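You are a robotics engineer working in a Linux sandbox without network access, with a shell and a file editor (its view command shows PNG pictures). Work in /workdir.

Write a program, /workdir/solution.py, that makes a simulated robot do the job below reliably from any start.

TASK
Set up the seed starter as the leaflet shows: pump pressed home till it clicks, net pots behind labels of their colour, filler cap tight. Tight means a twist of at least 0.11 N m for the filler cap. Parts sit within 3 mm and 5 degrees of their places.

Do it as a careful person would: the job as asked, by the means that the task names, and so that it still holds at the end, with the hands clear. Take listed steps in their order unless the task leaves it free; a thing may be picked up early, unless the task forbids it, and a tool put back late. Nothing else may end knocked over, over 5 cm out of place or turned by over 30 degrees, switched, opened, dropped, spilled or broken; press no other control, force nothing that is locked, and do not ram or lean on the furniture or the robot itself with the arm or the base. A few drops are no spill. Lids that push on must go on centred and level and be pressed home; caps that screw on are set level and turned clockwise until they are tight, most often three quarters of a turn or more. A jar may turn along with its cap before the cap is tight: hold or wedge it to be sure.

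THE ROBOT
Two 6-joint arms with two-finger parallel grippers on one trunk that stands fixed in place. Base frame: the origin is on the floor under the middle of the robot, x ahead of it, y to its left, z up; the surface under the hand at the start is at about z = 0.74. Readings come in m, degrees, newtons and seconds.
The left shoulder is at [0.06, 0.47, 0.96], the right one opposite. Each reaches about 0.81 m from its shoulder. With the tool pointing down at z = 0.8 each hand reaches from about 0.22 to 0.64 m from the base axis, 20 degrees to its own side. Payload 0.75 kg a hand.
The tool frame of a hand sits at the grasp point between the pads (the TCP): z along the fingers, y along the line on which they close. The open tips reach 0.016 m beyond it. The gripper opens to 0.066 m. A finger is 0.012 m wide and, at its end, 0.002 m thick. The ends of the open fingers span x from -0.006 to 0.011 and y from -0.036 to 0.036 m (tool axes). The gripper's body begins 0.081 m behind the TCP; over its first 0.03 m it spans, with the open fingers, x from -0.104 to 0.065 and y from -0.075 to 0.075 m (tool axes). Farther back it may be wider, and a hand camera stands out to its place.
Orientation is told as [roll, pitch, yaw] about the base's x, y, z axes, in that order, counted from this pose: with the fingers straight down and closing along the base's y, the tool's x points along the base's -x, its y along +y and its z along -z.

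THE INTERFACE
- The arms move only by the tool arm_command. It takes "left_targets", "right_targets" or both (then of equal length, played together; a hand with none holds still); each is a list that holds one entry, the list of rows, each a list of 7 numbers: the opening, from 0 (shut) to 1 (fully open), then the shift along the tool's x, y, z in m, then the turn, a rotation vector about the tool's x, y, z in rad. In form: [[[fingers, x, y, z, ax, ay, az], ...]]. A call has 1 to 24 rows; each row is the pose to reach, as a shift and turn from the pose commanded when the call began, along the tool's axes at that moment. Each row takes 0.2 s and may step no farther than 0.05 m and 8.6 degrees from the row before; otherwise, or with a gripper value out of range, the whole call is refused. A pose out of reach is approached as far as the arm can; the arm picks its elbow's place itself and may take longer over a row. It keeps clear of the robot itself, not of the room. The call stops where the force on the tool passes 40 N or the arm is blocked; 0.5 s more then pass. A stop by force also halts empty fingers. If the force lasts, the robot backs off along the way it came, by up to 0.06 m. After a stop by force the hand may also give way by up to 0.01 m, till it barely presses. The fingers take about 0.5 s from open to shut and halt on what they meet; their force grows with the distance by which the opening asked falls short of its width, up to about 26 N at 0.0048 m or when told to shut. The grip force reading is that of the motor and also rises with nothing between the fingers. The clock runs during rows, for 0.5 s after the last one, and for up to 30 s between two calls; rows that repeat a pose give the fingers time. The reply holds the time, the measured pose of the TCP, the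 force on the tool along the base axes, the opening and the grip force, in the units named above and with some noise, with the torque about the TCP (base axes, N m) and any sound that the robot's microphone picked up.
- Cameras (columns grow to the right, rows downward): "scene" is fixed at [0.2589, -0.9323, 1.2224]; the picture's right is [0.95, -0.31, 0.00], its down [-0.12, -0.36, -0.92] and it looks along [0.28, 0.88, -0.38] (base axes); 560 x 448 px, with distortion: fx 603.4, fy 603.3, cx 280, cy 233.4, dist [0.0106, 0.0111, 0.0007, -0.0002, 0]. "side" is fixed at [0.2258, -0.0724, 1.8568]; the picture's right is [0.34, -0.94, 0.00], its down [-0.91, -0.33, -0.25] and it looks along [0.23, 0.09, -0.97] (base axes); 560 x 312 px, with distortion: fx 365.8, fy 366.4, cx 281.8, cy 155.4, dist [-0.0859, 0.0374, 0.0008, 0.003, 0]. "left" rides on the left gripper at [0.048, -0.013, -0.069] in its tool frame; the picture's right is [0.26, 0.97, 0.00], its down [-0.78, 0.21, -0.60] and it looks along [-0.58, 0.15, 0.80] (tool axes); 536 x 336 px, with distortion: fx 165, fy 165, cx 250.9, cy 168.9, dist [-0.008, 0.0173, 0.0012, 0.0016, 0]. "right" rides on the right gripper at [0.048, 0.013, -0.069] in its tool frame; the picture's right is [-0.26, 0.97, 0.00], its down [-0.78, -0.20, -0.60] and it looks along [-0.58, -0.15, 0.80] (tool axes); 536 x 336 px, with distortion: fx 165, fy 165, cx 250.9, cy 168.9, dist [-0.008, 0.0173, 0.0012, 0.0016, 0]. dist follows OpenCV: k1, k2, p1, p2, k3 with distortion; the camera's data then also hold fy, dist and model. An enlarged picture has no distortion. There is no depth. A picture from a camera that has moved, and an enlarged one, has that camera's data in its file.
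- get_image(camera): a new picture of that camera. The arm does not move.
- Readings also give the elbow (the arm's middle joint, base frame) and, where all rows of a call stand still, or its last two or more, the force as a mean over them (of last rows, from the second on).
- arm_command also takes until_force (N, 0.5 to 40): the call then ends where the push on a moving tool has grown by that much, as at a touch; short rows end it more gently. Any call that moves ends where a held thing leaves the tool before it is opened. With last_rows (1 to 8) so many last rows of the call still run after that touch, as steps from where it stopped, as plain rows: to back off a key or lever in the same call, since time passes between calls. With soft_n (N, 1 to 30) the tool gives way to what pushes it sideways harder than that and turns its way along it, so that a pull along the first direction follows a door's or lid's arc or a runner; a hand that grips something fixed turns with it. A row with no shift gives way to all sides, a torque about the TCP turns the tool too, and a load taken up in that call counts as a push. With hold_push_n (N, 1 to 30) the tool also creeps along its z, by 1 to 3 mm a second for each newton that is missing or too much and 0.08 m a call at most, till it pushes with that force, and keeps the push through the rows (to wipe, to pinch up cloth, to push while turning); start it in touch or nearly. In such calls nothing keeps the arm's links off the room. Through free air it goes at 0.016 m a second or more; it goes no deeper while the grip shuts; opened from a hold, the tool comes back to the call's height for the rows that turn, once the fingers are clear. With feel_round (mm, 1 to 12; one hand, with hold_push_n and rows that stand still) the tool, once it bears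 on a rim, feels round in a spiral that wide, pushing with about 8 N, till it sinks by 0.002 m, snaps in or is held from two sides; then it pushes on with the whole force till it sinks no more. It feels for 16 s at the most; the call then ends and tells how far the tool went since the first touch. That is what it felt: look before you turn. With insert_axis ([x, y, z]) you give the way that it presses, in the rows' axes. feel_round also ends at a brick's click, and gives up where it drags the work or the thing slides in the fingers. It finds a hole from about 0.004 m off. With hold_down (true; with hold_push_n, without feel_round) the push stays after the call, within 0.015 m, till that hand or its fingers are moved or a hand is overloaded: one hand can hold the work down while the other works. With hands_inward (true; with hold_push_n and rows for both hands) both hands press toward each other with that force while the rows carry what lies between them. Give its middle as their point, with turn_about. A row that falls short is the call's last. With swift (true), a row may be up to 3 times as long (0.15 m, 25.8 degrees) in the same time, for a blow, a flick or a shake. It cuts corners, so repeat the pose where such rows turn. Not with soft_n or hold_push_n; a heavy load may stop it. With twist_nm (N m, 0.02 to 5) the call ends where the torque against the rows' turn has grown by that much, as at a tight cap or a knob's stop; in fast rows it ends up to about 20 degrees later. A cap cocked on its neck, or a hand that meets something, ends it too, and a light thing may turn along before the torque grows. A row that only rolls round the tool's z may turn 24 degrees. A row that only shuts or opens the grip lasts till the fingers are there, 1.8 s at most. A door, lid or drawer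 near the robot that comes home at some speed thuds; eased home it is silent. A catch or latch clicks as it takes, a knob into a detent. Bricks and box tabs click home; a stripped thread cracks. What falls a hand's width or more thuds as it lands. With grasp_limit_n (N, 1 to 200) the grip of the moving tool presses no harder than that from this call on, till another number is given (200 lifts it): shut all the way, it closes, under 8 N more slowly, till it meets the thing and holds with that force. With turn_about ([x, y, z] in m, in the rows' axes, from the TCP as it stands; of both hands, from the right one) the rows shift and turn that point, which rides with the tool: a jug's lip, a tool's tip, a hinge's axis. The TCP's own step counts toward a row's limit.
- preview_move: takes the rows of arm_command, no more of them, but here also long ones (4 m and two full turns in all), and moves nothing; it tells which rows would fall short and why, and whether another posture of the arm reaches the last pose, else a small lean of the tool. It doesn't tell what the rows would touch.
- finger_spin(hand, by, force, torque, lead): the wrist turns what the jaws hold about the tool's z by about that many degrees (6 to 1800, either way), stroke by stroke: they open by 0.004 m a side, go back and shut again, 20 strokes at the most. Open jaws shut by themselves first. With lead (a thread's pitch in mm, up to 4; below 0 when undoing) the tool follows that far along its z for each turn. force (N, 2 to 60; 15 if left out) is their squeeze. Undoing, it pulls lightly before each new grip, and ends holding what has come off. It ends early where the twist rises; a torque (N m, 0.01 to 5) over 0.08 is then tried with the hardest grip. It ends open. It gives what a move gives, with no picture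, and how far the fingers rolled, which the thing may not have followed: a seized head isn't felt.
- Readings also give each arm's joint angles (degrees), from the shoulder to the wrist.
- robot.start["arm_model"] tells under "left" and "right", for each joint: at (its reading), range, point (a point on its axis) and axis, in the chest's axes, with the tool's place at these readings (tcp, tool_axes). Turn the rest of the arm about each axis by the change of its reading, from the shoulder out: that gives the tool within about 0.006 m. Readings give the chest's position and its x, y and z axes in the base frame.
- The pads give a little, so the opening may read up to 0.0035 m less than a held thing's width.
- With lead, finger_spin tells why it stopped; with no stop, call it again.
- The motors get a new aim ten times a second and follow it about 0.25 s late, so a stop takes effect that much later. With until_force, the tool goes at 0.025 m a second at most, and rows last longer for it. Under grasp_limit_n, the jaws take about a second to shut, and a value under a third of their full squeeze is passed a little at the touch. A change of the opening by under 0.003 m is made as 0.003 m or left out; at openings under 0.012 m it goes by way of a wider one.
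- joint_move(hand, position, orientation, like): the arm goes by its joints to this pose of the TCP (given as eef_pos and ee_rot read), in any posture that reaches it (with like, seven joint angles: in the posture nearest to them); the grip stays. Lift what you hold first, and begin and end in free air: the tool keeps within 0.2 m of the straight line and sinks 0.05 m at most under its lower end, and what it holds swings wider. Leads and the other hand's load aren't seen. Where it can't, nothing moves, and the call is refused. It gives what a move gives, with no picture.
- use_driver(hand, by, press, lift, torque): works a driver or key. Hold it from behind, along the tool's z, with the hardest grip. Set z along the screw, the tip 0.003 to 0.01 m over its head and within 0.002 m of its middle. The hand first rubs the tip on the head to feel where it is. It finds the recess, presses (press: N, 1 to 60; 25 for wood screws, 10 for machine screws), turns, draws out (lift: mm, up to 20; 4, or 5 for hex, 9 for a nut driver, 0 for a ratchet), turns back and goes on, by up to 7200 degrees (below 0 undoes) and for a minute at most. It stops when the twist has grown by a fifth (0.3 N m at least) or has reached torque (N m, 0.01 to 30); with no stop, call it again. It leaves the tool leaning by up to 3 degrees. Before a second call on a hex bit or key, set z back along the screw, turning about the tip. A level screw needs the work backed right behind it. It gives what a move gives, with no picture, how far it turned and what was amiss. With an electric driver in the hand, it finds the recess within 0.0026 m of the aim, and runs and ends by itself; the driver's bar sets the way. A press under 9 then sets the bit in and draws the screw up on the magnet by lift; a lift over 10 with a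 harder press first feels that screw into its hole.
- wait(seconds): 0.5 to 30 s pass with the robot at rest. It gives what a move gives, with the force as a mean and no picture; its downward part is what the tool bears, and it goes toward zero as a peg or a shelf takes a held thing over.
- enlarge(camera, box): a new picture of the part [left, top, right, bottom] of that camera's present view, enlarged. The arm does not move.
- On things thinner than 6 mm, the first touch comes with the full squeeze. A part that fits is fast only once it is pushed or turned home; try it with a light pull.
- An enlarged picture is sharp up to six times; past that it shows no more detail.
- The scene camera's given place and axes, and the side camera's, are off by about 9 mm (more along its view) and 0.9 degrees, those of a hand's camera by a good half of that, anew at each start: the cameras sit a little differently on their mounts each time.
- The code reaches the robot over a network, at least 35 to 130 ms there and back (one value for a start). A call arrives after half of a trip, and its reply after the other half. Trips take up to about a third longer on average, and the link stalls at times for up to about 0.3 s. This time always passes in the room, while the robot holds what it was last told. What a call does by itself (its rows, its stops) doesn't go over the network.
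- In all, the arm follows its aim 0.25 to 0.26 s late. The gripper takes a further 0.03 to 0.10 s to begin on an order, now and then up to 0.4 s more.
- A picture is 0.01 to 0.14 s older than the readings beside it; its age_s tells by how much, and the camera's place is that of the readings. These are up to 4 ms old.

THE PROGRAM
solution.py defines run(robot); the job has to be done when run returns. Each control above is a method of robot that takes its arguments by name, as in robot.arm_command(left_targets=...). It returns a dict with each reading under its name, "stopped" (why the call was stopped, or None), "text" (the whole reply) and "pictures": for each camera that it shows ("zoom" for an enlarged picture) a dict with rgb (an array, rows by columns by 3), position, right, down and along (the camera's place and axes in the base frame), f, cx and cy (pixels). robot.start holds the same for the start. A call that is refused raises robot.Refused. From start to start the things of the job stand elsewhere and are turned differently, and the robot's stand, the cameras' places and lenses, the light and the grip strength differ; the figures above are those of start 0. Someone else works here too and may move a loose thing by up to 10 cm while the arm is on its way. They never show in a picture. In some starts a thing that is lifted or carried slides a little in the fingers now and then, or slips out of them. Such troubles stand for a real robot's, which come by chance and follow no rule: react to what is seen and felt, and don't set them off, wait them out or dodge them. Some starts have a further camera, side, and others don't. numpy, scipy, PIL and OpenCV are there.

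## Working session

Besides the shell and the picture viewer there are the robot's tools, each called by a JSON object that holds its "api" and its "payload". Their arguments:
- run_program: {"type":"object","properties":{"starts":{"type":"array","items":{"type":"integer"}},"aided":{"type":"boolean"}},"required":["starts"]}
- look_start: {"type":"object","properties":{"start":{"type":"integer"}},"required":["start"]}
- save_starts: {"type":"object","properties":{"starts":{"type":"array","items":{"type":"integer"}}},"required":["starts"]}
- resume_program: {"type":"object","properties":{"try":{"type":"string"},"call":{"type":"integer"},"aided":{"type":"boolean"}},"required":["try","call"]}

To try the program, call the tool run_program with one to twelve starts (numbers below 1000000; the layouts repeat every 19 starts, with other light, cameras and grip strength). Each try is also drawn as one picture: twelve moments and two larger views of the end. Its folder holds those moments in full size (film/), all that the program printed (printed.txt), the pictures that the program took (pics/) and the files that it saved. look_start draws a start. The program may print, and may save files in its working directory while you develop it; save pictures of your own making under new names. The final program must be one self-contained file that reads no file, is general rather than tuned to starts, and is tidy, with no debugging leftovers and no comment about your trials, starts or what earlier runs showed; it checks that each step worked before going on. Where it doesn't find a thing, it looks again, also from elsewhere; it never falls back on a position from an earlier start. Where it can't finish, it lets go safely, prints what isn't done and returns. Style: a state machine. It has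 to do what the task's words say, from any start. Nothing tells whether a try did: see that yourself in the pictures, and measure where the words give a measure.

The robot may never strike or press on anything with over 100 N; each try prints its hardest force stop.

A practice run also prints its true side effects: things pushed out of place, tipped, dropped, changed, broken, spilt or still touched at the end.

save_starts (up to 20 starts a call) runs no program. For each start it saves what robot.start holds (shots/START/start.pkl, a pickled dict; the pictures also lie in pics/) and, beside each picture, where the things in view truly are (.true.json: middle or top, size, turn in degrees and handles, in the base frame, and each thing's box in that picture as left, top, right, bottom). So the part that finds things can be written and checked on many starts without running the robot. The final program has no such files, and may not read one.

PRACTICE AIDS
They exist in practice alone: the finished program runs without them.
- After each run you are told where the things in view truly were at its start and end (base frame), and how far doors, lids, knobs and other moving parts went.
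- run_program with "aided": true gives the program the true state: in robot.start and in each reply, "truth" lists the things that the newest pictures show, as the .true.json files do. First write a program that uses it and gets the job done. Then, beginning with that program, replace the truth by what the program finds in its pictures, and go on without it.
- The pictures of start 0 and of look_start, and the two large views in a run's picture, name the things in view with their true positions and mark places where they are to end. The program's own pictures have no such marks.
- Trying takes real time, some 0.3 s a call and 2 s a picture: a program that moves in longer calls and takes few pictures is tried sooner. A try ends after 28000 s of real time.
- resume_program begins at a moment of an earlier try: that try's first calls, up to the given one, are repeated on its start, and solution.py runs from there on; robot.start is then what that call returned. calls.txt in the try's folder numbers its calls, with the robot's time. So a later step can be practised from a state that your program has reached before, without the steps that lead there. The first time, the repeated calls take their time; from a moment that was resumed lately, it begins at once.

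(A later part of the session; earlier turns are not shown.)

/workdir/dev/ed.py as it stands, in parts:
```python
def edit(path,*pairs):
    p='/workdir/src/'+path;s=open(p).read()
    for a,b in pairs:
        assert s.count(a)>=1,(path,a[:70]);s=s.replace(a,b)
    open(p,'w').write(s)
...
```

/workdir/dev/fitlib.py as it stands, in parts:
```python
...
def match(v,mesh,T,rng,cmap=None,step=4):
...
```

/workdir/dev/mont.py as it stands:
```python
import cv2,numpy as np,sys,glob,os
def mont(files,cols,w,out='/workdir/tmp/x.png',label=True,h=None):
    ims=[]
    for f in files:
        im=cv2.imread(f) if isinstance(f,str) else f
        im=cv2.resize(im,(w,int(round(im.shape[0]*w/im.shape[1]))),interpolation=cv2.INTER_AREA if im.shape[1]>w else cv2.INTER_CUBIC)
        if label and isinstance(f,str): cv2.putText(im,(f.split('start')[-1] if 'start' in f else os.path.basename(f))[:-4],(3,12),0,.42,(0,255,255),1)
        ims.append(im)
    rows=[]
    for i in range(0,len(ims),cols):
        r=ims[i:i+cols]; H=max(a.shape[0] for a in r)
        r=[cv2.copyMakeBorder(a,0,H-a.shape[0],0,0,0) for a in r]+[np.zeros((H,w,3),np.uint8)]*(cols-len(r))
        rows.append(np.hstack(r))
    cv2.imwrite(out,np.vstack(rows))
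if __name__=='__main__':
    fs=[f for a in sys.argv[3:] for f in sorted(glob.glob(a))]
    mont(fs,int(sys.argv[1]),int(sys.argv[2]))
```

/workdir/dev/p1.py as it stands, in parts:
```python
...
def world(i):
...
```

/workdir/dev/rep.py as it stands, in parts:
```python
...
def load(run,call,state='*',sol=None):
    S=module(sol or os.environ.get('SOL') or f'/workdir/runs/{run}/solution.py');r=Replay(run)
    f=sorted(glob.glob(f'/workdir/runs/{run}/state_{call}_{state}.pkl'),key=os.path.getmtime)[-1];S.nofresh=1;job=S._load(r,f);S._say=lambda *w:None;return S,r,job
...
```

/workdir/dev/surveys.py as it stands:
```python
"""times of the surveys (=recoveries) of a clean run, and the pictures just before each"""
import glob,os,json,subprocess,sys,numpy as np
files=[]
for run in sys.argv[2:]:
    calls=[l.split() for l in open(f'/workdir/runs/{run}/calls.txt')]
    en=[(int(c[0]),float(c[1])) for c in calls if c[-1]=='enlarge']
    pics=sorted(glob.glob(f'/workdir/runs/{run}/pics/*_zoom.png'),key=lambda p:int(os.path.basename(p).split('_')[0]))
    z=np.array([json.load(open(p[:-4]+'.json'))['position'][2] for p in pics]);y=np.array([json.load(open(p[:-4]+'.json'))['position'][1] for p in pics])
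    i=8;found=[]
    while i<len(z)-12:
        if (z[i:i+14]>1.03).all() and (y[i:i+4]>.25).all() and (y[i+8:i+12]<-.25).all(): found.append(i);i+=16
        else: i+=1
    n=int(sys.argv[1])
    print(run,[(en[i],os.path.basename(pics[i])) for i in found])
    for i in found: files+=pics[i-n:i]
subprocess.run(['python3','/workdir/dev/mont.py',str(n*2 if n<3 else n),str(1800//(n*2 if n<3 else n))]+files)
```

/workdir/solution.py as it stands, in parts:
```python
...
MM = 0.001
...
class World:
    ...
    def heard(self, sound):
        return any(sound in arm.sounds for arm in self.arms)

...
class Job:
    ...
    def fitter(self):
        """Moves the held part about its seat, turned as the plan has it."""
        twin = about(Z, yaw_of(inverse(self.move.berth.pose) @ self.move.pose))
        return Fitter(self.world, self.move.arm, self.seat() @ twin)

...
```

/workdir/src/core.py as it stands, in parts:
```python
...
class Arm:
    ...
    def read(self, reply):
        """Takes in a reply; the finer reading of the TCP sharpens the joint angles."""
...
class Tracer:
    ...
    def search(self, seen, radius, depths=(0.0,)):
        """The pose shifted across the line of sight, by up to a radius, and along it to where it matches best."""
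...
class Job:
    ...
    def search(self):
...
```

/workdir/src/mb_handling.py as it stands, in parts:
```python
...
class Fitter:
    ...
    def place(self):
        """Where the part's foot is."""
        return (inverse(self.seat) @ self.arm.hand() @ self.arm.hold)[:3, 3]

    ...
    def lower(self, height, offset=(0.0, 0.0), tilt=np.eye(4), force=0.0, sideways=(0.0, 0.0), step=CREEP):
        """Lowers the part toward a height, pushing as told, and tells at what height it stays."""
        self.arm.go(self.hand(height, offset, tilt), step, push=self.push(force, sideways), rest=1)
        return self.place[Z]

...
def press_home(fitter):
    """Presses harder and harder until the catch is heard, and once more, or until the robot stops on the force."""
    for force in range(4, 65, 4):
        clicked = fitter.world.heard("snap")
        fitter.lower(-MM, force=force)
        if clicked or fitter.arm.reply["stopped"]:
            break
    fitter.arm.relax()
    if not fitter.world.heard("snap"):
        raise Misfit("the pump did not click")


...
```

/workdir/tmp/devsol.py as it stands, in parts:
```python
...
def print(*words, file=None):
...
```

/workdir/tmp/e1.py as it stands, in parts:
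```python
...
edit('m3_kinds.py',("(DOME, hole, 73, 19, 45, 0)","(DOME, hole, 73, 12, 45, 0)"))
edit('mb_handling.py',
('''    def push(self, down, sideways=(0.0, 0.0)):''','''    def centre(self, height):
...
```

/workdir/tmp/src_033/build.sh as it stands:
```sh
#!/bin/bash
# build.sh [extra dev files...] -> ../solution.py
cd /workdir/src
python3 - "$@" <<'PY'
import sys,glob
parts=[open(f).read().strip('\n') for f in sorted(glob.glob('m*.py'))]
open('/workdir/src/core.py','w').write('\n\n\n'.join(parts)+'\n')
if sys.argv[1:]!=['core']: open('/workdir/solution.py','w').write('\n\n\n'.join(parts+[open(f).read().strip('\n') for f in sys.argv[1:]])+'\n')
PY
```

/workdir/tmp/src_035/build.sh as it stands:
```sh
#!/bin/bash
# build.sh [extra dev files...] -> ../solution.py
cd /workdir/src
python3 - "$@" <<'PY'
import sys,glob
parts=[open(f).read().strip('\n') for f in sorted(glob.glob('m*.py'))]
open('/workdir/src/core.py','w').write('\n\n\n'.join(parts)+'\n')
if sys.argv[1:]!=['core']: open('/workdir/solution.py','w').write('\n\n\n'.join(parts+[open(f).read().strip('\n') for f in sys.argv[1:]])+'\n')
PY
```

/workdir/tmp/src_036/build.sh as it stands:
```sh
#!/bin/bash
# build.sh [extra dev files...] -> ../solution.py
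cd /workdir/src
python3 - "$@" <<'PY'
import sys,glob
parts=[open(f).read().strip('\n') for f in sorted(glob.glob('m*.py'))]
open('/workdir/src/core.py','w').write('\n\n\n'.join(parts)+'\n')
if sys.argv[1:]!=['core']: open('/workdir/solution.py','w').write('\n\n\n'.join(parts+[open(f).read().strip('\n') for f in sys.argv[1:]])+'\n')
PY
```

```bash
cd /workdir; grep -n TROUBLE runs/037_*/trace.txt; grep -A24 "fit pump" runs/037_start260/trace.txt | cut -c1-130 | head -50; echo; grep -A200 "plan lamp hood" runs/037_start258/trace.txt | grep -v "lower to" | cut -c1-120 | head -50; echo; for f in runs/0{27,28,29,34,37}_*/trace.txt; do grep -m1 snap $f | awk '{printf "%s/%s ", $4, $(NF-1)}'; done
```

```text
runs/037_start244/trace.txt:212:  TROUBLE The seed starter is set up.
runs/037_start258/trace.txt:38:  TROUBLE fit: the tank is not where it was
runs/037_start258/trace.txt:213:  TROUBLE The seed starter is set up.
runs/037_start260/trace.txt:211:  TROUBLE The seed starter is set up.
#214 t362 fit pump 
     sight #215 tank m0.93 s0.40 t0.98 [-0.2 -0.   0.3] [-0.  -0.  -0.1]
     sight #215 tank m0.93 s0.40 t0.98 [-0.1 -0.   0.2] [-0. -0. -0.]
     lower to 3.0  -> [-0.1 -0.3  3. ] [0.6, -0.2, 3.1]  
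     lower to -0.5  -> [-0.5  0.2  2.8] [0.6, 1.6, 8.1]  
#222 t372 secure pump 
     lower to -1.0 4 -> [-0.8  0.8  2.9] [0.9, 0.6, 12.0]  
     lower to -1.0 8 -> [-0.8  0.7  2.9] [-0.2, -0.1, 12.7]  
     lower to -1.0 12 -> [-0.8  0.7  2.9] [0.0, 0.6, 14.6]  
     lower to -1.0 16 -> [-0.8  0.7  2.8] [0.9, -1.5, 16.4]  
     lower to -1.0 20 -> [-1.   0.7  2.8] [-1.1, 3.6, 17.6]  
     lower to -1.0 24 -> [-1.1  0.6  2.5] [-1.2, 4.8, 19.9]  
     lower to -1.0 28 -> [-1.  -0.4 -1.4] [-0.6, 1.3, 20.6]  snap
     lower to -1.0 32 -> [-1.1 -0.2 -1.4] [3.2, -6.2, 17.2]  
#235 t387 check pump 
     sight #237 pump m0.75 s1.00 t0.91 [0.2 0.2 0.1] [ 0.1 -0.2 -0.6]
     sight #237 pump m0.75 s1.00 t0.91 [0.1 0.2 0. ] [ 0.1 -0.1 -0.3]
     TRUE water pump [ 32.4 -22.4  31. ] yaw -175 tilt 0 | believed [ 31.8 -21.9  30.6]
#237 t388 next_part pump 
#237 t388 plan filler cap 
#237 t388 pick filler cap left lean 0 w34 cost 2.5
     sight #241 filler cap m0.86 s1.00 t1.00 [ 0.1  0.3 -0.2] [ 0.4 -0.1  1.2]
     sight #241 filler cap m0.66 s1.00 t1.00 [-0.1 -0.1 -0.8] [ 0.5 -2.1 -0.2]
     sight #247 filler cap m0.86 s0.68 t1.00 [-0.1  0.1 -0.4] [-0.1 -0.1  0.3]
     grasp True [0.1 0.1 0.4] [ 0.1 -0.1 -0.3] w 33.1

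#508 t810 plan lamp hood 
#508 t810 pick lamp hood right lean 10 w24 cost 20.2
     sight #511 lamp hood m0.92 s0.68 t1.00 [-0.7 -0.6 -0.2] [-0.1  0.1 -0. ]
     sight #511 lamp hood m0.84 s0.63 t0.95 [-1.8  0.3 -3.4] [-3.2  2.9 -1.3]
     sight #519 lamp hood m0.94 s0.33 t0.98 [0.3 0.2 1.9] [-0.   0.  -0.3]
     sight #519 lamp hood m0.88 s0.37 t0.98 [ 2.8 -0.2  5. ] [-0.3  0.6 -0.5]
     sight #519 lamp hood m0.11 s0.43 t0.98 [-1.8  0.1 -2.3] [ 0.1 -3.4 -0.2]
     sight #519 lamp hood m0.14 s0.45 t0.98 [1.1 0.1 0. ] [ 0.  -2.6 -0.3]
     grasp True [-0.7  0.1 -1.8] [0.1 0.  0.3] w 23.1
#520 t829 plan lamp hood 
#520 t829 carry lamp hood right lean 10 w24 cost 17.4
     sight #523 lamp hood m0.92 s0.32 t0.99 [-0.2  0.   0.1] [0.1 0.  0.1]
     sight #523 lamp hood m0.91 s0.34 t0.99 [ 0.5 -1.1  5.2] [ 1.6  1.6 -0.3]
     sight #523 lamp hood m0.09 s0.40 t0.99 [ 1.5 -2.6  3.8] [1.2 0.7 0.1]
     sight #523 lamp hood m0.09 s0.45 t0.99 [-0.2  0.2 -0.7] [-1.7 -0.8  0.1]
     grasp True [ 0.1 -0.2 -0.1] [-0.1  0.1 -0.1] w 23.1
#523 t834 put_down lamp hood 
#529 t842 plan lamp hood 
#529 t842 pick lamp hood right lean 9 w22 cost 1.5
     sight #532 lamp hood m0.76 s0.51 t0.99 [1.9 0.6 0.4] [-0.1  0.4  0.4]
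     sight #532 lamp hood m0.62 s0.46 t0.88 [-1.  -0.1  3.4] [ 0.4  2.2 -0.8]
     sight #540 lamp hood m0.67 s0.34 t1.00 [ 0.3  0.  -0.4] [ 0.1 -0.3 -0.2]
     sight #540 lamp hood m0.42 s0.34 t0.98 [-0.2 -0.6  2.4] [-0.5  0.1  1.2]
     sight #540 lamp hood m0.29 s0.35 t0.97 [1.9 0.7 2.3] [-1.4  2.2  0.1]
     sight #540 lamp hood m0.15 s0.41 t0.90 [ 1.4  0.2 -0.3] [-0.1 -1.  -0.4]
     grasp True [-0.1 -0.1  0.4] [ 0.1 -0.3  0.1] w 21.8
#541 t858 plan lamp hood 
#541 t858 carry lamp hood right lean 9 w22 cost 1.2
     sight #546 lamp hood m0.63 s0.34 t0.99 [-0.  0.  0.] [ 0.1  0.1 -0. ]
     sight #546 lamp hood m0.49 s0.34 t0.99 [0.5 0.3 2.3] [-0.2 -0.7  0.5]
     sight #546 lamp hood m0.41 s0.35 t0.99 [-0.   0.8  5.8] [-1.1  0.   0.2]
     sight #546 lamp hood m0.26 s0.41 t0.99 [0.6 4.5 0.6] [ 1.4 -0.4 -1.1]
     sight #546 lamp hood m0.62 s0.34 t0.99 [-0. -0.  0.] [-0.1 -0.   0. ]
     sight #546 lamp hood m0.63 s0.28 t0.98 [0.1 0.  0.1] [-0.1  0.  -0.1]
     grasp True [ 0.  -0.1 -0.1] [-0.1  0.   0.1] w 21.8
#546 t866 fit lamp hood 
     sight #547 tank m0.85 s0.24 t0.97 [-0.3 -0.7  2.2] [-0.   0.3  0. ]
     sight #547 tank m0.82 s0.25 t0.97 [-0.1 -0.4  0.3] [-0.  0.  0.]
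     sight #550 lamp post m0.78 s0.88 t1.00 [-0.   0.3  0.2] [-0.3  0.1 -0.7]
#561 t885 secure lamp hood 
#565 t890 check lamp hood 
     sight #567 lamp hood m0.75 s0.51 t1.00 [ 0.9 -0.7  0.4] [ 0.1 -0.6  0.1]
     sight #567 lamp hood m0.69 s0.49 t1.00 [ 0.9 -0.5 -0. ] [ 0.  -0.2  0.2]
     TRUE lamp hood [  1.  -2. 189.] yaw 0 tilt 4 | believed [  0.5  -1.1 189.1]
#567 t891 next_part lamp hood 
#567 t891 inspect lamp hood 
     sight #582 lamp hood m0.87 s0.76 t1.00 [-0.1  0.6 -0.2] [-0.1  0.5 -0.2]
     sight #582 lamp hood m0.81 s0.61 t1.00 [ 0.3 -1.   0.8] [-0.2  0.4  0.5]
     sight #582 lamp hood m0.86 s0.77 t1.00 [-0.1 -0.1  0.1] [ 0.1  0.8 -0.2]
     sight #582 lamp hood m0.78 s0.65 t1.00 [-0.6  1.1 -0.4] [ 0.6  0.7 -1.3]

20/17.1] 24/17.7] 28/24.6] 24/19.9] 24/18.5] 24/21.1] 20/17.5] 20/15.9] 20/16.2] 24/19.5] 24/21.1] 28/20.8] 24/19.0] 24/22.0] 20/20.5] 20/16.9] 24/19.0] 32/20.6] 24/19.4] 20/18.0] 24/18.3] 24/20.8] 20/16.9] 24/22.5] 20/18.3] 28/20.6] 
```

```bash
cd /workdir; src/build.sh; cat > dev/press.py <<'E'
import pickle,sys,re,numpy as np,glob
for run in sys.argv[1:]:
    L=pickle.load(open(f'/workdir/runs/{run}/log.pkl','rb'));T=open(f'/workdir/runs/{run}/trace.txt').read()
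    c=int(re.search(r'#(\d+) t\d+ secure pump',T)[1]);print(run,re.findall(r'carry pump (.*)',T)[-1]);z=0
    for n,k,r,*_ in L['calls'][c-1:c+10]:
        if n!='arm_command': break
        side='left' if 'left_targets' in k else 'right';row=k[side+'_targets'][0][-1];z+=row[3]
        extra=[l for l in r['text'].split('\n') if not re.match(r'(left|right|time|chest)',l)] if 'text' in r else list(r)[-4:]
        print('  cmd dz %.0f'%(z*1000),r[side+'_eef_pos'],r[side+'_contact_force'],r.get('heard',''),r['stopped'],str(extra)[:150])
E
cd dev; ./L press.py 037_start260 029_start194; grep -n "def pump_kind" -A12 ../src/m3_kinds.py
```

```text
037_start260 left lean 0 w13 cost 0.8
  cmd dz 3 [0.2719, -0.0272, 0.7932] [0.6, 1.6, 8.1]  None []
  cmd dz 7 [0.2722, -0.0276, 0.7932] [0.9, 0.6, 12.0]  None []
  cmd dz 9 [0.2722, -0.0276, 0.7932] [-0.2, -0.1, 12.7]  None []
  cmd dz 12 [0.2723, -0.0276, 0.7932] [0.0, 0.6, 14.6]  None []
  cmd dz 15 [0.2723, -0.0275, 0.7931] [0.9, -1.5, 16.4]  None []
  cmd dz 19 [0.2724, -0.0275, 0.7931] [-1.1, 3.6, 17.6]  None []
  cmd dz 25 [0.2725, -0.0275, 0.7928] [-1.2, 4.8, 19.9]  None []
  cmd dz 32 [0.2725, -0.0267, 0.789] [-0.6, 1.3, 20.6] snap None ['heard: snap']
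  cmd dz 27 [0.2725, -0.0266, 0.7889] [3.2, -6.2, 17.2]  None []
  cmd dz -7 [0.2722, -0.0268, 0.7888] [0.9, -0.9, -0.1]  None []
  cmd dz -7 [0.2722, -0.0268, 0.7889] [1.1, -1.8, -1.7]  None []
029_start194 left lean 0 w13 cost 1.0
  cmd dz -0 [0.2848, -0.0374, 0.7865] [-3.1, 7.2, 3.9]  None []
  cmd dz 7 [0.2847, -0.0374, 0.7864] [0.5, 0.2, 11.5]  None []
  cmd dz 9 [0.2846, -0.0374, 0.7864] [-1.1, 0.3, 10.8]  None []
  cmd dz 12 [0.2847, -0.0374, 0.7864] [-1.8, 4.0, 12.2]  None []
  cmd dz 15 [0.2845, -0.0372, 0.7863] [-0.6, 1.8, 13.0]  None []
  cmd dz 19 [0.2844, -0.0372, 0.7863] [-0.3, -0.4, 15.1]  None []
  cmd dz 26 [0.2845, -0.0373, 0.7862] [0.8, -0.7, 20.3]  None []
  cmd dz 30 [0.2848, -0.037, 0.7856] [0.2, -0.4, 21.0]  None []
  cmd dz 35 [0.2847, -0.0367, 0.7801] [0.4, 1.4, 20.6] snap None ['heard: snap']
  cmd dz 25 [0.2846, -0.0367, 0.78] [3.1, -6.1, 14.0]  None []
  cmd dz -3 [0.2844, -0.0368, 0.7801] [-2.6, 3.4, -1.8]  None []
109:def pump_kind():
110-    rings = closed(lathe([(15.05, 0), (15.05, 17), (12.2, 19.7), (6.6, 19.7), (6.6, 46.1), (5.6, 47.1)]))
111-    grips = (grips_across(Y, 13, (0, 0, 29), SIDEWAYS[:10]) + grips_across(Y, 13, (0, 0, 38), (0, 10, 20), cost=1.0)
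112-             + grips_across(Y, 30, (0, 0, 9), SIDEWAYS[4:], fits=False)
113-             + grips_across(Z, 47, (0, 0, 23.5), (0,), cost=1.0, fits=False))
114-    return Kind("pump", ["blue", "pale"], Mesh([rings], [rings[4]]), [rod(15, 0, 20), rod(6.5, 20, 47)],
115-                [STANDING, lying(), lying(106)], grips, least_match=0.38)
116-
117-
118-def deck_kind():
119-    plate = closed(loft([(94.5, 23.5, 1, 0), (94.5, 23.5, 1, 6.5), (99.6, 28.5, 6.5, 6.5), (99.6, 28.5, 6.5, 16.5)]))
120-    holes = [lathe([(17.9, 16.51), (17.4, 16.52), (0, 16.53)], place * HOLE_PITCH) for place in (-1, 0, 1)]
121-    solids = [block(99.6, 5.5, 3, 0, 16.5, 0, y) for y in (-23, 23)] + [
```

```bash
cd /workdir/dev; python3 - <<'E'
from ed import edit
edit('mb_handling.py',('''    """Presses harder and harder until the catch is heard, and once more, or until the robot stops on the force."""
    for force in range(4, 65, 4):
        clicked = fitter.world.heard("snap")
        fitter.lower(-MM, force=force)
''','''    """Presses harder and harder until the catch is heard, and once more, or until the robot stops on the force.

    The fingers may slide down the pipe, so each push aims beyond where they have got to.
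    """
    for force in range(4, 65, 4):
        clicked = fitter.world.heard("snap")
        fitter.lower(min(fitter.place[Z], 0) - MM, force=force)
'''))
E
cd ..; dev/go.sh '' '' >/dev/null; cd dev; (./L smoke.py a 037_start260 2>&1 | tail -4) & (./L smoke.py b 037_start244 2>&1 | tail -4); wait; cd ..; src/build.sh; diff tmp/solution_036.py solution.py; awk 'length>120' solution.py | wc -l; python3 -m pyflakes solution.py 2>&1 | head; cp solution.py tmp/solution_038.py; rm -rf tmp/src_038; cp -r src tmp/src_038
```

```text
037_start260 69 states 41s
037_start244 69 states 41s
715,717d714
<     def heard(self, sound):
<         return sound in self.sounds
< 
786a784,786
> # How far the shoulder is raised at the start and at the end of a way, in the order in which this is tried.
> SHOULDER_LIFTS = [(0, 0)] + [(start * lift * DEG, end * lift * DEG) for start, end in ((1, 1), (0, 1), (1, 0))
>                              for lift in (4, 8, 13, 19, 26, 35)]
835a836,842
>     def heard(self, sound):
>         return any(sound in arm.sounds for arm in self.arms)
> 
>     def forget_sounds(self):
>         for arm in self.arms:
>             arm.sounds = ""
> 
858,862c865,868
<         best, best_room = None, -np.inf
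<         for lift in np.array([0, 4, 8, 13, 19, 26, 35]) * DEG:
<             ends = [arm.joints, goal]
<             raised = [end - np.eye(6)[1] * np.clip(end[1] - JOINTS_LOW[1], 0, lift) for end in ends]
<             path = joint_path(arm, [ends[0], *raised, ends[1]])
---
>         best, best_room, ends = None, -np.inf, [arm.joints, goal]
>         for lifts in SHOULDER_LIFTS:
>             over = [end - np.eye(6)[1] * np.clip(end[1] - JOINTS_LOW[1], 0, lift) for end, lift in zip(ends, lifts)]
>             path = joint_path(arm, [ends[0], *over, ends[1]])
1484c1490
< LEAST_ROOM = 1.5 * MM
---
> LEAST_ROOM, MOST_LIFT = 1.5 * MM, 25 * MM
1539a1546,1551
> def finger_lift(world, hands, width):
>     """How far the hand has to stay over each pose for its fingers to keep clear of the mat and the table."""
>     tips = apply(hands, finger_points(width))
>     return (world.ground(tips) + LEAST_ROOM + 0.5 * MM - tips[..., Z]).max(-1).clip(0, MOST_LIFT)
> 
> 
1544a1557
>     A part that sits too deep in the fingers to be set down is let go a little above the table.
1549a1563,1566
>     lifts = np.zeros(hands.shape[:3])
>     if holder:
>         lifts[:, -1] = finger_lift(world, hands[:, -1], min(holder.grasp.width + 2 * Berth.play, WIDE_OPEN))
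>         hands[..., Z, 3] += lifts
1552c1569
<                       for berth in berths])[..., None]
---
>                       for berth in berths])[..., None] + 1500 * lifts
1565c1582,1583
<             return Move(world.arms[arm], grips[grip], berths[berth], poses[berth, costs[step].argmin()], total)
---
>             pose = hands[berth, grip, costs[step].argmin()] @ inverse(grips[grip].pose)
>             return Move(world.arms[arm], grips[grip], berths[berth], pose, total)
2034,2040c2052,2063
<     """Presses harder and harder until the catch is heard."""
<     for force in range(4, 45, 4):
<         if fitter.arm.heard("snap"):
<             fitter.lower(-MM, force=force)
<             return
<         fitter.lower(-MM, force=force)
<     raise Misfit("the pump did not click")
---
>     """Presses harder and harder until the catch is heard, and once more, or until the robot stops on the force.
> 
>     The fingers may slide down the pipe, so each push aims beyond where they have got to.
>     """
>     for force in range(4, 65, 4):
>         clicked = fitter.world.heard("snap")
>         fitter.lower(min(fitter.place[Z], 0) - MM, force=force)
>         if clicked or fitter.arm.reply["stopped"]:
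>             break
>     fitter.arm.relax()
>     if not fitter.world.heard("snap"):
>         raise Misfit("the pump did not click")
2422c2445,2446
<         fitter, arm.sounds = self.fitter(), ""
---
>         self.world.forget_sounds()
>         fitter = self.fitter()
2473c2497
<                     self.inspection_due = slot.kind in (CAP, HOOD) or any(arm.heard("thud") for arm in self.arms)
---
>                     self.inspection_due = slot.kind in (CAP, HOOD) or self.world.heard("thud")
2542,2543c2566
<         for arm in self.arms:
<             arm.sounds = ""
---
>         self.world.forget_sounds()
0
python3.13: No module named pyflakes
```

{"api": "run_program", "payload": {"starts": [246,247,248,249,251,252,254,256,257,259], "aided": false}}

```text
start 246: the program ran to its end; ended at 2511 s after 1581 calls; force stops 0; side effects: none; picture: runs/038_start246/film.png
truly, at the start (base frame, m): seed starter tank middle [0.577, -0.04, 0.791], turned -90.0 degrees; grow deck middle [0.447, -0.012, 0.756], turned -90.0 degrees; green net pot middle [0.527, 0.203, 0.77], turned -72.0 degrees; peat cone middle [0.67, 0.172, 0.772], turned -46.0 degrees; sprouting dome middle [0.437, -0.17, 0.767], turned 8.0 degrees; purple net pot middle [0.51, 0.29, 0.77], turned -90.0 degrees; peat cone middle [0.635, 0.271, 0.772], turned -119.0 degrees; sprouting dome middle [0.433, -0.356, 0.767], turned -160.0 degrees; orange net pot middle [0.51, 0.14, 0.77], turned -90.0 degrees; peat cone middle [0.536, 0.362, 0.764], turned 128.0 degrees; sprouting dome middle [0.322, -0.045, 0.759], turned 147.0 degrees; lamp post middle [0.525, -0.22, 0.819], turned -90.0 degrees; lamp hood middle [0.63, -0.448, 0.758], turned -134.0 degrees; water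 pump middle [0.435, 0.135, 0.771], turned -90.0 degrees; filler cap middle [0.417, 0.225, 0.756], turned 162.0 degrees; green potting mat middle [0.545, -0.04, 0.751], turned -90.0 degrees
truly, at the end (base frame, m): seed starter tank middle [0.314, -0.003, 0.783], turned -90.0 degrees; grow deck middle [0.293, -0.003, 0.804], turned 90.0 degrees; green net pot middle [0.293, 0.06, 0.803], turned 123.0 degrees; peat cone middle [0.294, -0.004, 0.808], turned -142.0 degrees; sprouting dome middle [0.294, 0.06, 0.832], turned 84.0 degrees; purple net pot middle [0.293, -0.004, 0.803], turned -81.0 degrees; peat cone middle [0.294, -0.067, 0.808], turned 176.0 degrees; sprouting dome middle [0.294, -0.004, 0.832], turned -100.0 degrees; orange net pot middle [0.294, -0.068, 0.803], turned -130.0 degrees; peat cone middle [0.294, 0.059, 0.808], turned 98.0 degrees; sprouting dome middle [0.294, -0.068, 0.832], turned -110.0 degrees; lamp post middle [0.358, -0.003, 0.873], turned -88.0 degrees; lamp hood middle [0.191, 0.003, 0.751], turned -90.0 degrees; water pump middle [0.292, -0.035, 0.771], turned 78.0 degrees; filler cap middle [0.351, 0.085, 0.81], turned 167.0 degrees
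check: the deck does not sit well
fit: the tank is not where it was
survey_table: the left arm was stopped on its way: stopped in row 13 (left hand): the held thing left the tool; the commanded pose is now the measured one
carry: the right arm was stopped on its way: stopped in row 5 (right hand): the held thing left the tool; the commanded pose is now the measured one
search: the lamp hood was not found
search: the lamp hood was not found
search: the lamp hood was not found
Not fitted: lamp hood

start 247: the program ran to its end; ended at 2323 s after 1442 calls; force stops 0; side effects: none; picture: runs/038_start247/film.png
truly, at the start (base frame, m): seed starter tank middle [0.577, -0.04, 0.791], turned -90.0 degrees; grow deck middle [0.44, -0.04, 0.756], turned -90.0 degrees; green net pot middle [0.51, 0.215, 0.77], turned -90.0 degrees; peat cone middle [0.66, 0.12, 0.772], turned -112.0 degrees; sprouting dome middle [0.255, -0.226, 0.759], turned -157.0 degrees; purple net pot middle [0.498, 0.295, 0.77], turned -123.0 degrees; peat cone middle [0.456, 0.362, 0.764], turned 35.0 degrees; sprouting dome middle [0.297, -0.13, 0.759], turned -33.0 degrees; orange net pot middle [0.504, 0.156, 0.77], turned -5.0 degrees; peat cone middle [0.585, 0.327, 0.772], turned 133.0 degrees; sprouting dome middle [0.468, -0.262, 0.767], turned -84.0 degrees; lamp post middle [0.525, -0.22, 0.819], turned -90.0 degrees; lamp hood middle [0.589, -0.38, 0.759], turned 72.0 degrees; water pump middle [0.435, 0.135, 0.771], turned -90.0 degrees; filler cap middle [0.435, 0.225, 0.756], turned -90.0 degrees; green potting mat middle [0.545, -0.04, 0.751], turned -90.0 degrees
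truly, at the end (base frame, m): seed starter tank middle [0.303, -0.003, 0.783], turned -91.0 degrees; grow deck middle [0.281, -0.008, 0.808], turned 89.0 degrees; green net pot middle [0.282, 0.056, 0.804], turned -25.0 degrees; peat cone middle [0.281, -0.006, 0.811], turned 134.0 degrees; sprouting dome middle [0.299, 0.169, 0.759], turned 78.0 degrees; purple net pot middle [0.28, -0.007, 0.806], turned -177.0 degrees; peat cone middle [0.283, 0.056, 0.809], turned 109.0 degrees; sprouting dome middle [0.29, -0.076, 0.844], turned 79.0 degrees; orange net pot middle [0.281, -0.072, 0.808], turned 20.0 degrees; peat cone middle [0.281, -0.071, 0.813], turned 173.0 degrees; sprouting dome middle [0.2, 0.083, 0.759], turned 116.0 degrees; lamp post middle [0.525, -0.22, 0.819], turned -90.0 degrees; lamp hood middle [0.589, -0.38, 0.759], turned 72.0 degrees; water pump middle [0.28, -0.035, 0.771], turned -126.0 degrees; filler cap middle [0.342, 0.084, 0.81], turned 100.0 degrees
check: the peat cone does not sit well
pick: the dome is not where it was
inspect: no longer in place: dome, dome, dome, peat cone, orange net pot
search: the orange net pot was not found
search: the orange net pot was not found
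search: the orange net pot was not found
Not fitted: orange net pot, peat cone, dome, dome, dome, lamp post, lamp hood

start 248: the program ran to its end; ended at 1402 s after 917 calls; force stops 0; side effects: none; picture: runs/038_start248/film.png
truly, at the start (base frame, m): seed starter tank middle [0.576, 0.053, 0.791], turned -90.0 degrees; grow deck middle [0.439, 0.054, 0.756], turned -90.0 degrees; green net pot middle [0.522, 0.302, 0.77], turned -153.0 degrees; peat cone middle [0.561, 0.248, 0.772], turned -89.0 degrees; sprouting dome middle [0.257, 0.025, 0.759], turned -117.0 degrees; purple net pot middle [0.51, 0.384, 0.77], turned -90.0 degrees; peat cone middle [0.635, 0.326, 0.772], turned -122.0 degrees; sprouting dome middle [0.469, -0.139, 0.767], turned -63.0 degrees; orange net pot middle [0.509, 0.234, 0.77], turned -90.0 degrees; peat cone middle [0.668, 0.406, 0.772], turned -166.0 degrees; sprouting dome middle [0.447, -0.242, 0.767], turned -171.0 degrees; lamp post middle [0.523, -0.126, 0.819], turned -90.0 degrees; lamp hood middle [0.577, -0.321, 0.759], turned -85.0 degrees; water pump middle [0.434, 0.229, 0.771], turned -90.0 degrees; filler cap middle [0.435, 0.319, 0.756], turned -90.0 degrees; green potting mat middle [0.544, 0.053, 0.751], turned -90.0 degrees
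truly, at the end (base frame, m): seed starter tank middle [0.311, -0.003, 0.783], turned -91.0 degrees; grow deck middle [0.289, -0.003, 0.804], turned 89.0 degrees; green net pot middle [0.289, 0.061, 0.803], turned -105.0 degrees; peat cone middle [0.288, 0.06, 0.808], turned -115.0 degrees; sprouting dome middle [0.288, -0.067, 0.832], turned 8.0 degrees; purple net pot middle [0.287, -0.003, 0.803], turned -167.0 degrees; peat cone middle [0.289, -0.003, 0.808], turned 137.0 degrees; sprouting dome middle [0.289, 0.061, 0.832], turned 58.0 degrees; orange net pot middle [0.287, -0.067, 0.803], turned 151.0 degrees; peat cone middle [0.286, -0.067, 0.808], turned 135.0 degrees; sprouting dome middle [0.287, -0.003, 0.832], turned -28.0 degrees; lamp post middle [0.352, -0.003, 0.873], turned -91.0 degrees; lamp hood middle [0.308, -0.002, 0.929], turned -91.0 degrees; water pump middle [0.288, -0.035, 0.771], turned 102.0 degrees; filler cap middle [0.35, 0.085, 0.81], turned 98.0 degrees
pick: the left hand was stopped: stopped in row 6 (left hand): the held thing left the tool; the commanded pose is now the measured one
The seed starter is set up.

start 249: the program ran to its end; ended at 1106 s after 798 calls; force stops 0; side effects: none; picture: runs/038_start249/film.png
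truly, at the start (base frame, m): seed starter tank middle [0.577, 0.01, 0.791], turned -90.0 degrees; grow deck middle [0.362, 0.023, 0.754], turned -35.0 degrees; green net pot middle [0.51, 0.265, 0.77], turned -90.0 degrees; peat cone middle [0.57, 0.169, 0.772], turned -163.0 degrees; sprouting dome middle [0.304, -0.219, 0.759], turned 50.0 degrees; purple net pot middle [0.51, 0.34, 0.77], turned -90.0 degrees; peat cone middle [0.448, 0.412, 0.764], turned 157.0 degrees; sprouting dome middle [0.47, -0.233, 0.767], turned -173.0 degrees; orange net pot middle [0.51, 0.19, 0.77], turned -90.0 degrees; peat cone middle [0.563, 0.334, 0.772], turned 1.0 degrees; sprouting dome middle [0.344, -0.297, 0.759], turned 79.0 degrees; lamp post middle [0.525, -0.17, 0.819], turned -90.0 degrees; lamp hood middle [0.615, -0.337, 0.759], turned 170.0 degrees; water pump middle [0.435, 0.185, 0.771], turned -90.0 degrees; filler cap middle [0.44, 0.282, 0.756], turned 173.0 degrees; green potting mat middle [0.545, 0.01, 0.751], turned -90.0 degrees
truly, at the end (base frame, m): seed starter tank middle [0.313, -0.004, 0.783], turned -90.0 degrees; grow deck middle [0.291, -0.004, 0.804], turned -90.0 degrees; green net pot middle [0.291, 0.059, 0.803], turned -40.0 degrees; peat cone middle [0.291, 0.059, 0.808], turned 78.0 degrees; sprouting dome middle [0.292, 0.059, 0.832], turned -27.0 degrees; purple net pot middle [0.292, -0.004, 0.803], turned -172.0 degrees; peat cone middle [0.29, -0.068, 0.808], turned -177.0 degrees; sprouting dome middle [0.292, -0.004, 0.832], turned 125.0 degrees; orange net pot middle [0.291, -0.067, 0.803], turned 179.0 degrees; peat cone middle [0.292, -0.005, 0.808], turned 100.0 degrees; sprouting dome middle [0.292, -0.068, 0.832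], turned -13.0 degrees; lamp post middle [0.355, -0.004, 0.873], turned -90.0 degrees; lamp hood middle [0.311, -0.005, 0.929], turned -90.0 degrees; water pump middle [0.291, -0.036, 0.771], turned 83.0 degrees; filler cap middle [0.351, 0.084, 0.81], turned -8.0 degrees
The seed starter is set up.

start 251: the program ran to its end; ended at 1310 s after 893 calls; force stops 0; side effects: none; picture: runs/038_start251/film.png
truly, at the start (base frame, m): seed starter tank middle [0.573, 0.012, 0.791], turned -90.0 degrees; grow deck middle [0.436, 0.013, 0.756], turned -90.0 degrees; green net pot middle [0.507, 0.267, 0.77], turned -90.0 degrees; peat cone middle [0.686, 0.225, 0.772], turned 92.0 degrees; sprouting dome middle [0.304, 0.037, 0.759], turned 78.0 degrees; purple net pot middle [0.502, 0.378, 0.77], turned -127.0 degrees; peat cone middle [0.622, 0.368, 0.772], turned -170.0 degrees; sprouting dome middle [0.411, -0.219, 0.767], turned -92.0 degrees; orange net pot middle [0.507, 0.192, 0.77], turned -90.0 degrees; peat cone middle [0.623, 0.317, 0.772], turned 21.0 degrees; sprouting dome middle [0.435, -0.358, 0.767], turned -100.0 degrees; lamp post middle [0.52, -0.168, 0.819], turned -90.0 degrees; lamp hood middle [0.601, -0.362, 0.759], turned -52.0 degrees; water pump middle [0.432, 0.188, 0.771], turned -90.0 degrees; filler cap middle [0.412, 0.294, 0.756], turned -108.0 degrees; green potting mat middle [0.541, 0.012, 0.751], turned -90.0 degrees
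truly, at the end (base frame, m): seed starter tank middle [0.309, -0.006, 0.783], turned -90.0 degrees; grow deck middle [0.288, -0.006, 0.804], turned 90.0 degrees; green net pot middle [0.289, 0.058, 0.803], turned 164.0 degrees; peat cone middle [0.287, -0.006, 0.808], turned -29.0 degrees; sprouting dome middle [0.288, -0.006, 0.832], turned 134.0 degrees; purple net pot middle [0.288, -0.006, 0.803], turned 160.0 degrees; peat cone middle [0.287, -0.072, 0.808], turned 133.0 degrees; sprouting dome middle [0.289, 0.059, 0.832], turned -118.0 degrees; orange net pot middle [0.287, -0.071, 0.803], turned 179.0 degrees; peat cone middle [0.29, 0.058, 0.808], turned -35.0 degrees; sprouting dome middle [0.288, -0.071, 0.832], turned -50.0 degrees; lamp post middle [0.351, -0.006, 0.873], turned -90.0 degrees; lamp hood middle [0.307, -0.006, 0.929], turned -90.0 degrees; water pump middle [0.287, -0.038, 0.771], turned -85.0 degrees; filler cap middle [0.347, 0.082, 0.81], turned 87.0 degrees
fit: the tank is not where it was
The seed starter is set up.

start 252: the program ran to its end; ended at 1146 s after 762 calls; force stops 0; side effects: none; picture: runs/038_start252/film.png
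truly, at the start (base frame, m): seed starter tank middle [0.577, -0.04, 0.791], turned -90.0 degrees; grow deck middle [0.344, -0.03, 0.754], turned -177.0 degrees; green net pot middle [0.51, 0.215, 0.77], turned -90.0 degrees; peat cone middle [0.631, 0.18, 0.772], turned 85.0 degrees; sprouting dome middle [0.413, -0.17, 0.767], turned -41.0 degrees; purple net pot middle [0.51, 0.29, 0.77], turned -90.0 degrees; peat cone middle [0.661, 0.277, 0.772], turned 174.0 degrees; sprouting dome middle [0.311, -0.334, 0.759], turned 89.0 degrees; orange net pot middle [0.51, 0.14, 0.77], turned -90.0 degrees; peat cone middle [0.551, 0.388, 0.752], turned 173.0 degrees; sprouting dome middle [0.428, -0.33, 0.767], turned 37.0 degrees; lamp post middle [0.525, -0.22, 0.819], turned -90.0 degrees; lamp hood middle [0.596, -0.35, 0.759], turned -177.0 degrees; water pump middle [0.435, 0.135, 0.771], turned -90.0 degrees; filler cap middle [0.435, 0.225, 0.756], turned -90.0 degrees; green potting mat middle [0.545, -0.04, 0.751], turned -90.0 degrees
truly, at the end (base frame, m): seed starter tank middle [0.311, -0.003, 0.783], turned -92.0 degrees; grow deck middle [0.29, -0.003, 0.804], turned -92.0 degrees; green net pot middle [0.291, 0.061, 0.803], turned 58.0 degrees; peat cone middle [0.291, 0.062, 0.808], turned -27.0 degrees; sprouting dome middle [0.291, 0.06, 0.832], turned 147.0 degrees; purple net pot middle [0.289, -0.002, 0.803], turned 115.0 degrees; peat cone middle [0.29, -0.003, 0.808], turned 70.0 degrees; sprouting dome middle [0.29, -0.002, 0.832], turned -1.0 degrees; orange net pot middle [0.287, -0.066, 0.803], turned -136.0 degrees; peat cone middle [0.287, -0.065, 0.808], turned -66.0 degrees; sprouting dome middle [0.287, -0.065, 0.832], turned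 123.0 degrees; lamp post middle [0.352, -0.004, 0.873], turned -92.0 degrees; lamp hood middle [0.309, -0.003, 0.929], turned -92.0 degrees; water pump middle [0.288, -0.034, 0.771], turned 69.0 degrees; filler cap middle [0.352, 0.084, 0.81], turned 87.0 degrees
The seed starter is set up.

start 254: the program ran to its end; ended at 1215 s after 845 calls; force stops 0; side effects: none; picture: runs/038_start254/film.png
truly, at the start (base frame, m): seed starter tank middle [0.579, -0.013, 0.791], turned 174.0 degrees; grow deck middle [0.346, -0.041, 0.753], turned -52.0 degrees; green net pot middle [0.51, 0.215, 0.77], turned -90.0 degrees; peat cone middle [0.673, -0.157, 0.772], turned 52.0 degrees; sprouting dome middle [0.304, -0.194, 0.759], turned 62.0 degrees; purple net pot middle [0.51, 0.29, 0.77], turned -90.0 degrees; peat cone middle [0.624, 0.196, 0.772], turned 156.0 degrees; sprouting dome middle [0.303, -0.291, 0.759], turned -36.0 degrees; orange net pot middle [0.506, 0.152, 0.77], turned -60.0 degrees; peat cone middle [0.607, 0.381, 0.752], turned -5.0 degrees; sprouting dome middle [0.302, -0.398, 0.759], turned -4.0 degrees; lamp post middle [0.525, -0.22, 0.819], turned -90.0 degrees; lamp hood middle [0.617, -0.398, 0.759], turned -59.0 degrees; water pump middle [0.435, 0.135, 0.771], turned -90.0 degrees; filler cap middle [0.435, 0.225, 0.756], turned -90.0 degrees; green potting mat middle [0.545, -0.04, 0.751], turned -90.0 degrees
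truly, at the end (base frame, m): seed starter tank middle [0.302, -0.004, 0.783], turned 96.0 degrees; grow deck middle [0.325, -0.002, 0.804], turned -85.0 degrees; green net pot middle [0.331, -0.067, 0.803], turned -66.0 degrees; peat cone middle [0.33, -0.067, 0.808], turned 148.0 degrees; sprouting dome middle [0.331, -0.067, 0.832], turned 65.0 degrees; purple net pot middle [0.325, -0.002, 0.803], turned -95.0 degrees; peat cone middle [0.325, -0.001, 0.808], turned 66.0 degrees; sprouting dome middle [0.325, -0.002, 0.832], turned -138.0 degrees; orange net pot middle [0.318, 0.061, 0.803], turned -14.0 degrees; peat cone middle [0.317, 0.062, 0.808], turned 83.0 degrees; sprouting dome middle [0.318, 0.062, 0.832], turned -101.0 degrees; lamp post middle [0.261, -0.008, 0.873], turned -84.0 degrees; lamp hood middle [0.304, -0.004, 0.929], turned 96.0 degrees; water pump middle [0.321, 0.03, 0.771], turned -103.0 degrees; filler cap middle [0.273, -0.096, 0.81], turned 149.0 degrees
check: the dome does not sit well
The seed starter is set up.

start 256: the program ran to its end; ended at 1151 s after 825 calls; force stops 0; side effects: none; picture: runs/038_start256/film.png
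truly, at the start (base frame, m): seed starter tank middle [0.577, -0.04, 0.791], turned -90.0 degrees; grow deck middle [0.423, -0.012, 0.756], turned -94.0 degrees; green net pot middle [0.51, 0.215, 0.77], turned -90.0 degrees; peat cone middle [0.642, 0.128, 0.772], turned 6.0 degrees; sprouting dome middle [0.278, -0.274, 0.759], turned -117.0 degrees; purple net pot middle [0.51, 0.29, 0.77], turned -90.0 degrees; peat cone middle [0.651, 0.213, 0.772], turned -103.0 degrees; sprouting dome middle [0.451, -0.186, 0.767], turned 144.0 degrees; orange net pot middle [0.497, 0.16, 0.77], turned -81.0 degrees; peat cone middle [0.578, 0.342, 0.772], turned -60.0 degrees; sprouting dome middle [0.291, -0.356, 0.759], turned 12.0 degrees; lamp post middle [0.525, -0.22, 0.819], turned -90.0 degrees; lamp hood middle [0.587, -0.365, 0.759], turned 38.0 degrees; water pump middle [0.433, 0.148, 0.763], turned -49.0 degrees; filler cap middle [0.425, 0.234, 0.756], turned -17.0 degrees; green potting mat middle [0.545, -0.04, 0.751], turned -90.0 degrees
truly, at the end (base frame, m): seed starter tank middle [0.321, -0.009, 0.783], turned -93.0 degrees; grow deck middle [0.299, -0.008, 0.804], turned 87.0 degrees; green net pot middle [0.302, 0.056, 0.803], turned -17.0 degrees; peat cone middle [0.302, 0.057, 0.808], turned -108.0 degrees; sprouting dome middle [0.302, 0.055, 0.832], turned 136.0 degrees; purple net pot middle [0.298, -0.008, 0.803], turned 146.0 degrees; peat cone middle [0.299, -0.007, 0.808], turned 159.0 degrees; sprouting dome middle [0.298, -0.008, 0.832], turned -141.0 degrees; orange net pot middle [0.295, -0.073, 0.803], turned -57.0 degrees; peat cone middle [0.296, -0.072, 0.808], turned -65.0 degrees; sprouting dome middle [0.295, -0.073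, 0.832], turned 71.0 degrees; lamp post middle [0.363, -0.012, 0.873], turned -93.0 degrees; lamp hood middle [0.319, -0.009, 0.929], turned -93.0 degrees; water pump middle [0.297, -0.04, 0.771], turned -83.0 degrees; filler cap middle [0.364, 0.077, 0.81], turned 66.0 degrees
The seed starter is set up.

start 257: the program ran to its end; ended at 3447 s after 1992 calls; force stops 0; side effects: none; picture: runs/038_start257/film.png
truly, at the start (base frame, m): seed starter tank middle [0.577, 0.01, 0.791], turned -90.0 degrees; grow deck middle [0.381, 0.041, 0.755], turned 111.0 degrees; green net pot middle [0.51, 0.265, 0.77], turned -90.0 degrees; peat cone middle [0.601, 0.227, 0.772], turned -178.0 degrees; sprouting dome middle [0.355, -0.142, 0.759], turned 168.0 degrees; purple net pot middle [0.51, 0.34, 0.77], turned -90.0 degrees; peat cone middle [0.581, 0.374, 0.772], turned -14.0 degrees; sprouting dome middle [0.452, -0.111, 0.767], turned -170.0 degrees; orange net pot middle [0.521, 0.199, 0.77], turned 145.0 degrees; peat cone middle [0.728, 0.281, 0.752], turned 79.0 degrees; sprouting dome middle [0.277, -0.274, 0.759], turned 122.0 degrees; lamp post middle [0.525, -0.17, 0.819], turned -90.0 degrees; lamp hood middle [0.582, -0.335, 0.759], turned 177.0 degrees; water pump middle [0.455, 0.187, 0.763], turned 68.0 degrees; filler cap middle [0.435, 0.275, 0.756], turned -90.0 degrees; green potting mat middle [0.545, 0.01, 0.751], turned -90.0 degrees
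truly, at the end (base frame, m): seed starter tank middle [0.31, 0.004, 0.783], turned -90.0 degrees; grow deck middle [0.288, 0.005, 0.804], turned 90.0 degrees; green net pot middle [0.288, 0.068, 0.803], turned -71.0 degrees; peat cone middle [0.288, -0.059, 0.808], turned 139.0 degrees; sprouting dome middle [0.287, -0.058, 0.832], turned 168.0 degrees; purple net pot middle [0.287, 0.004, 0.803], turned -174.0 degrees; peat cone middle [0.287, 0.068, 0.808], turned -173.0 degrees; sprouting dome middle [0.287, 0.068, 0.832], turned -54.0 degrees; orange net pot middle [0.287, -0.059, 0.803], turned 53.0 degrees; peat cone middle [0.286, 0.003, 0.808], turned -102.0 degrees; sprouting dome middle [0.287, 0.004, 0.832], turned 20.0 degrees; lamp post middle [0.352, 0.004, 0.873], turned -90.0 degrees; lamp hood middle [0.308, 0.003, 0.929], turned -90.0 degrees; water pump middle [0.289, -0.028, 0.771], turned 102.0 degrees; filler cap middle [0.348, 0.092, 0.81], turned 42.0 degrees
check: the peat cone is not seen in its place
inspect: no longer in place: green net pot
search: the green net pot was not found
find_tank: the tank was not found
search: the green net pot was not found
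pick: the green net pot is not where it was
The seed starter is set up.

start 259: the program ran to its end; ended at 1125 s after 783 calls; force stops 0; side effects: none; picture: runs/038_start259/film.png
truly, at the start (base frame, m): seed starter tank middle [0.577, -0.04, 0.791], turned -90.0 degrees; grow deck middle [0.336, 0.046, 0.753], turned 167.0 degrees; green net pot middle [0.51, 0.215, 0.77], turned -90.0 degrees; peat cone middle [0.568, 0.159, 0.772], turned -14.0 degrees; sprouting dome middle [0.31, -0.202, 0.759], turned -53.0 degrees; purple net pot middle [0.51, 0.29, 0.77], turned -90.0 degrees; peat cone middle [0.623, 0.223, 0.772], turned 54.0 degrees; sprouting dome middle [0.354, -0.301, 0.759], turned 39.0 degrees; orange net pot middle [0.51, 0.14, 0.77], turned -90.0 degrees; peat cone middle [0.63, 0.315, 0.772], turned 140.0 degrees; sprouting dome middle [0.463, -0.232, 0.767], turned -120.0 degrees; lamp post middle [0.525, -0.22, 0.819], turned -90.0 degrees; lamp hood middle [0.685, -0.338, 0.759], turned -6.0 degrees; water pump middle [0.418, 0.141, 0.763], turned 6.0 degrees; filler cap middle [0.435, 0.225, 0.756], turned -90.0 degrees; green potting mat middle [0.545, -0.04, 0.751], turned -90.0 degrees
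truly, at the end (base frame, m): seed starter tank middle [0.315, -0.014, 0.783], turned -90.0 degrees; grow deck middle [0.292, -0.014, 0.804], turned 90.0 degrees; green net pot middle [0.294, 0.05, 0.803], turned -32.0 degrees; peat cone middle [0.293, 0.051, 0.808], turned 29.0 degrees; sprouting dome middle [0.294, 0.049, 0.832], turned -113.0 degrees; purple net pot middle [0.293, -0.014, 0.803], turned -92.0 degrees; peat cone middle [0.293, -0.014, 0.808], turned -39.0 degrees; sprouting dome middle [0.292, -0.078, 0.832], turned 114.0 degrees; orange net pot middle [0.292, -0.078, 0.803], turned -150.0 degrees; peat cone middle [0.292, -0.078, 0.808], turned 114.0 degrees; sprouting dome middle [0.292, -0.014, 0.832], turned 43.0 degrees; lamp post middle [0.357, -0.014, 0.873], turned -90.0 degrees; lamp hood middle [0.313, -0.014, 0.929], turned -90.0 degrees; water pump middle [0.293, -0.046, 0.771], turned 13.0 degrees; filler cap middle [0.353, 0.074, 0.81], turned 135.0 degrees
The seed starter is set up.
```

```bash
cd /workdir
cmp solution.py tmp/solution_038.py && echo clean038; cat runs/038_start247/printed.txt; python3 dev/surveys.py 4 038_start247
```

```text
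clean038
check: the peat cone does not sit well
pick: the dome is not where it was
inspect: no longer in place: dome, dome, dome, peat cone, orange net pot
search: the orange net pot was not found
search: the orange net pot was not found
search: the orange net pot was not found
Not fitted: orange net pot, peat cone, dome, dome, dome, lamp post, lamp hood
038_start247 [((541, 813.9), '592_zoom.png'), ((872, 1302.0), '931_zoom.png'), ((971, 1460.5), '1033_zoom.png'), ((1067, 1647.4), '1131_zoom.png'), ((1159, 1799.3), '1225_zoom.png'), ((1255, 1988.5), '1322_zoom.png'), ((1346, 2135.8), '1415_zoom.png')]
```

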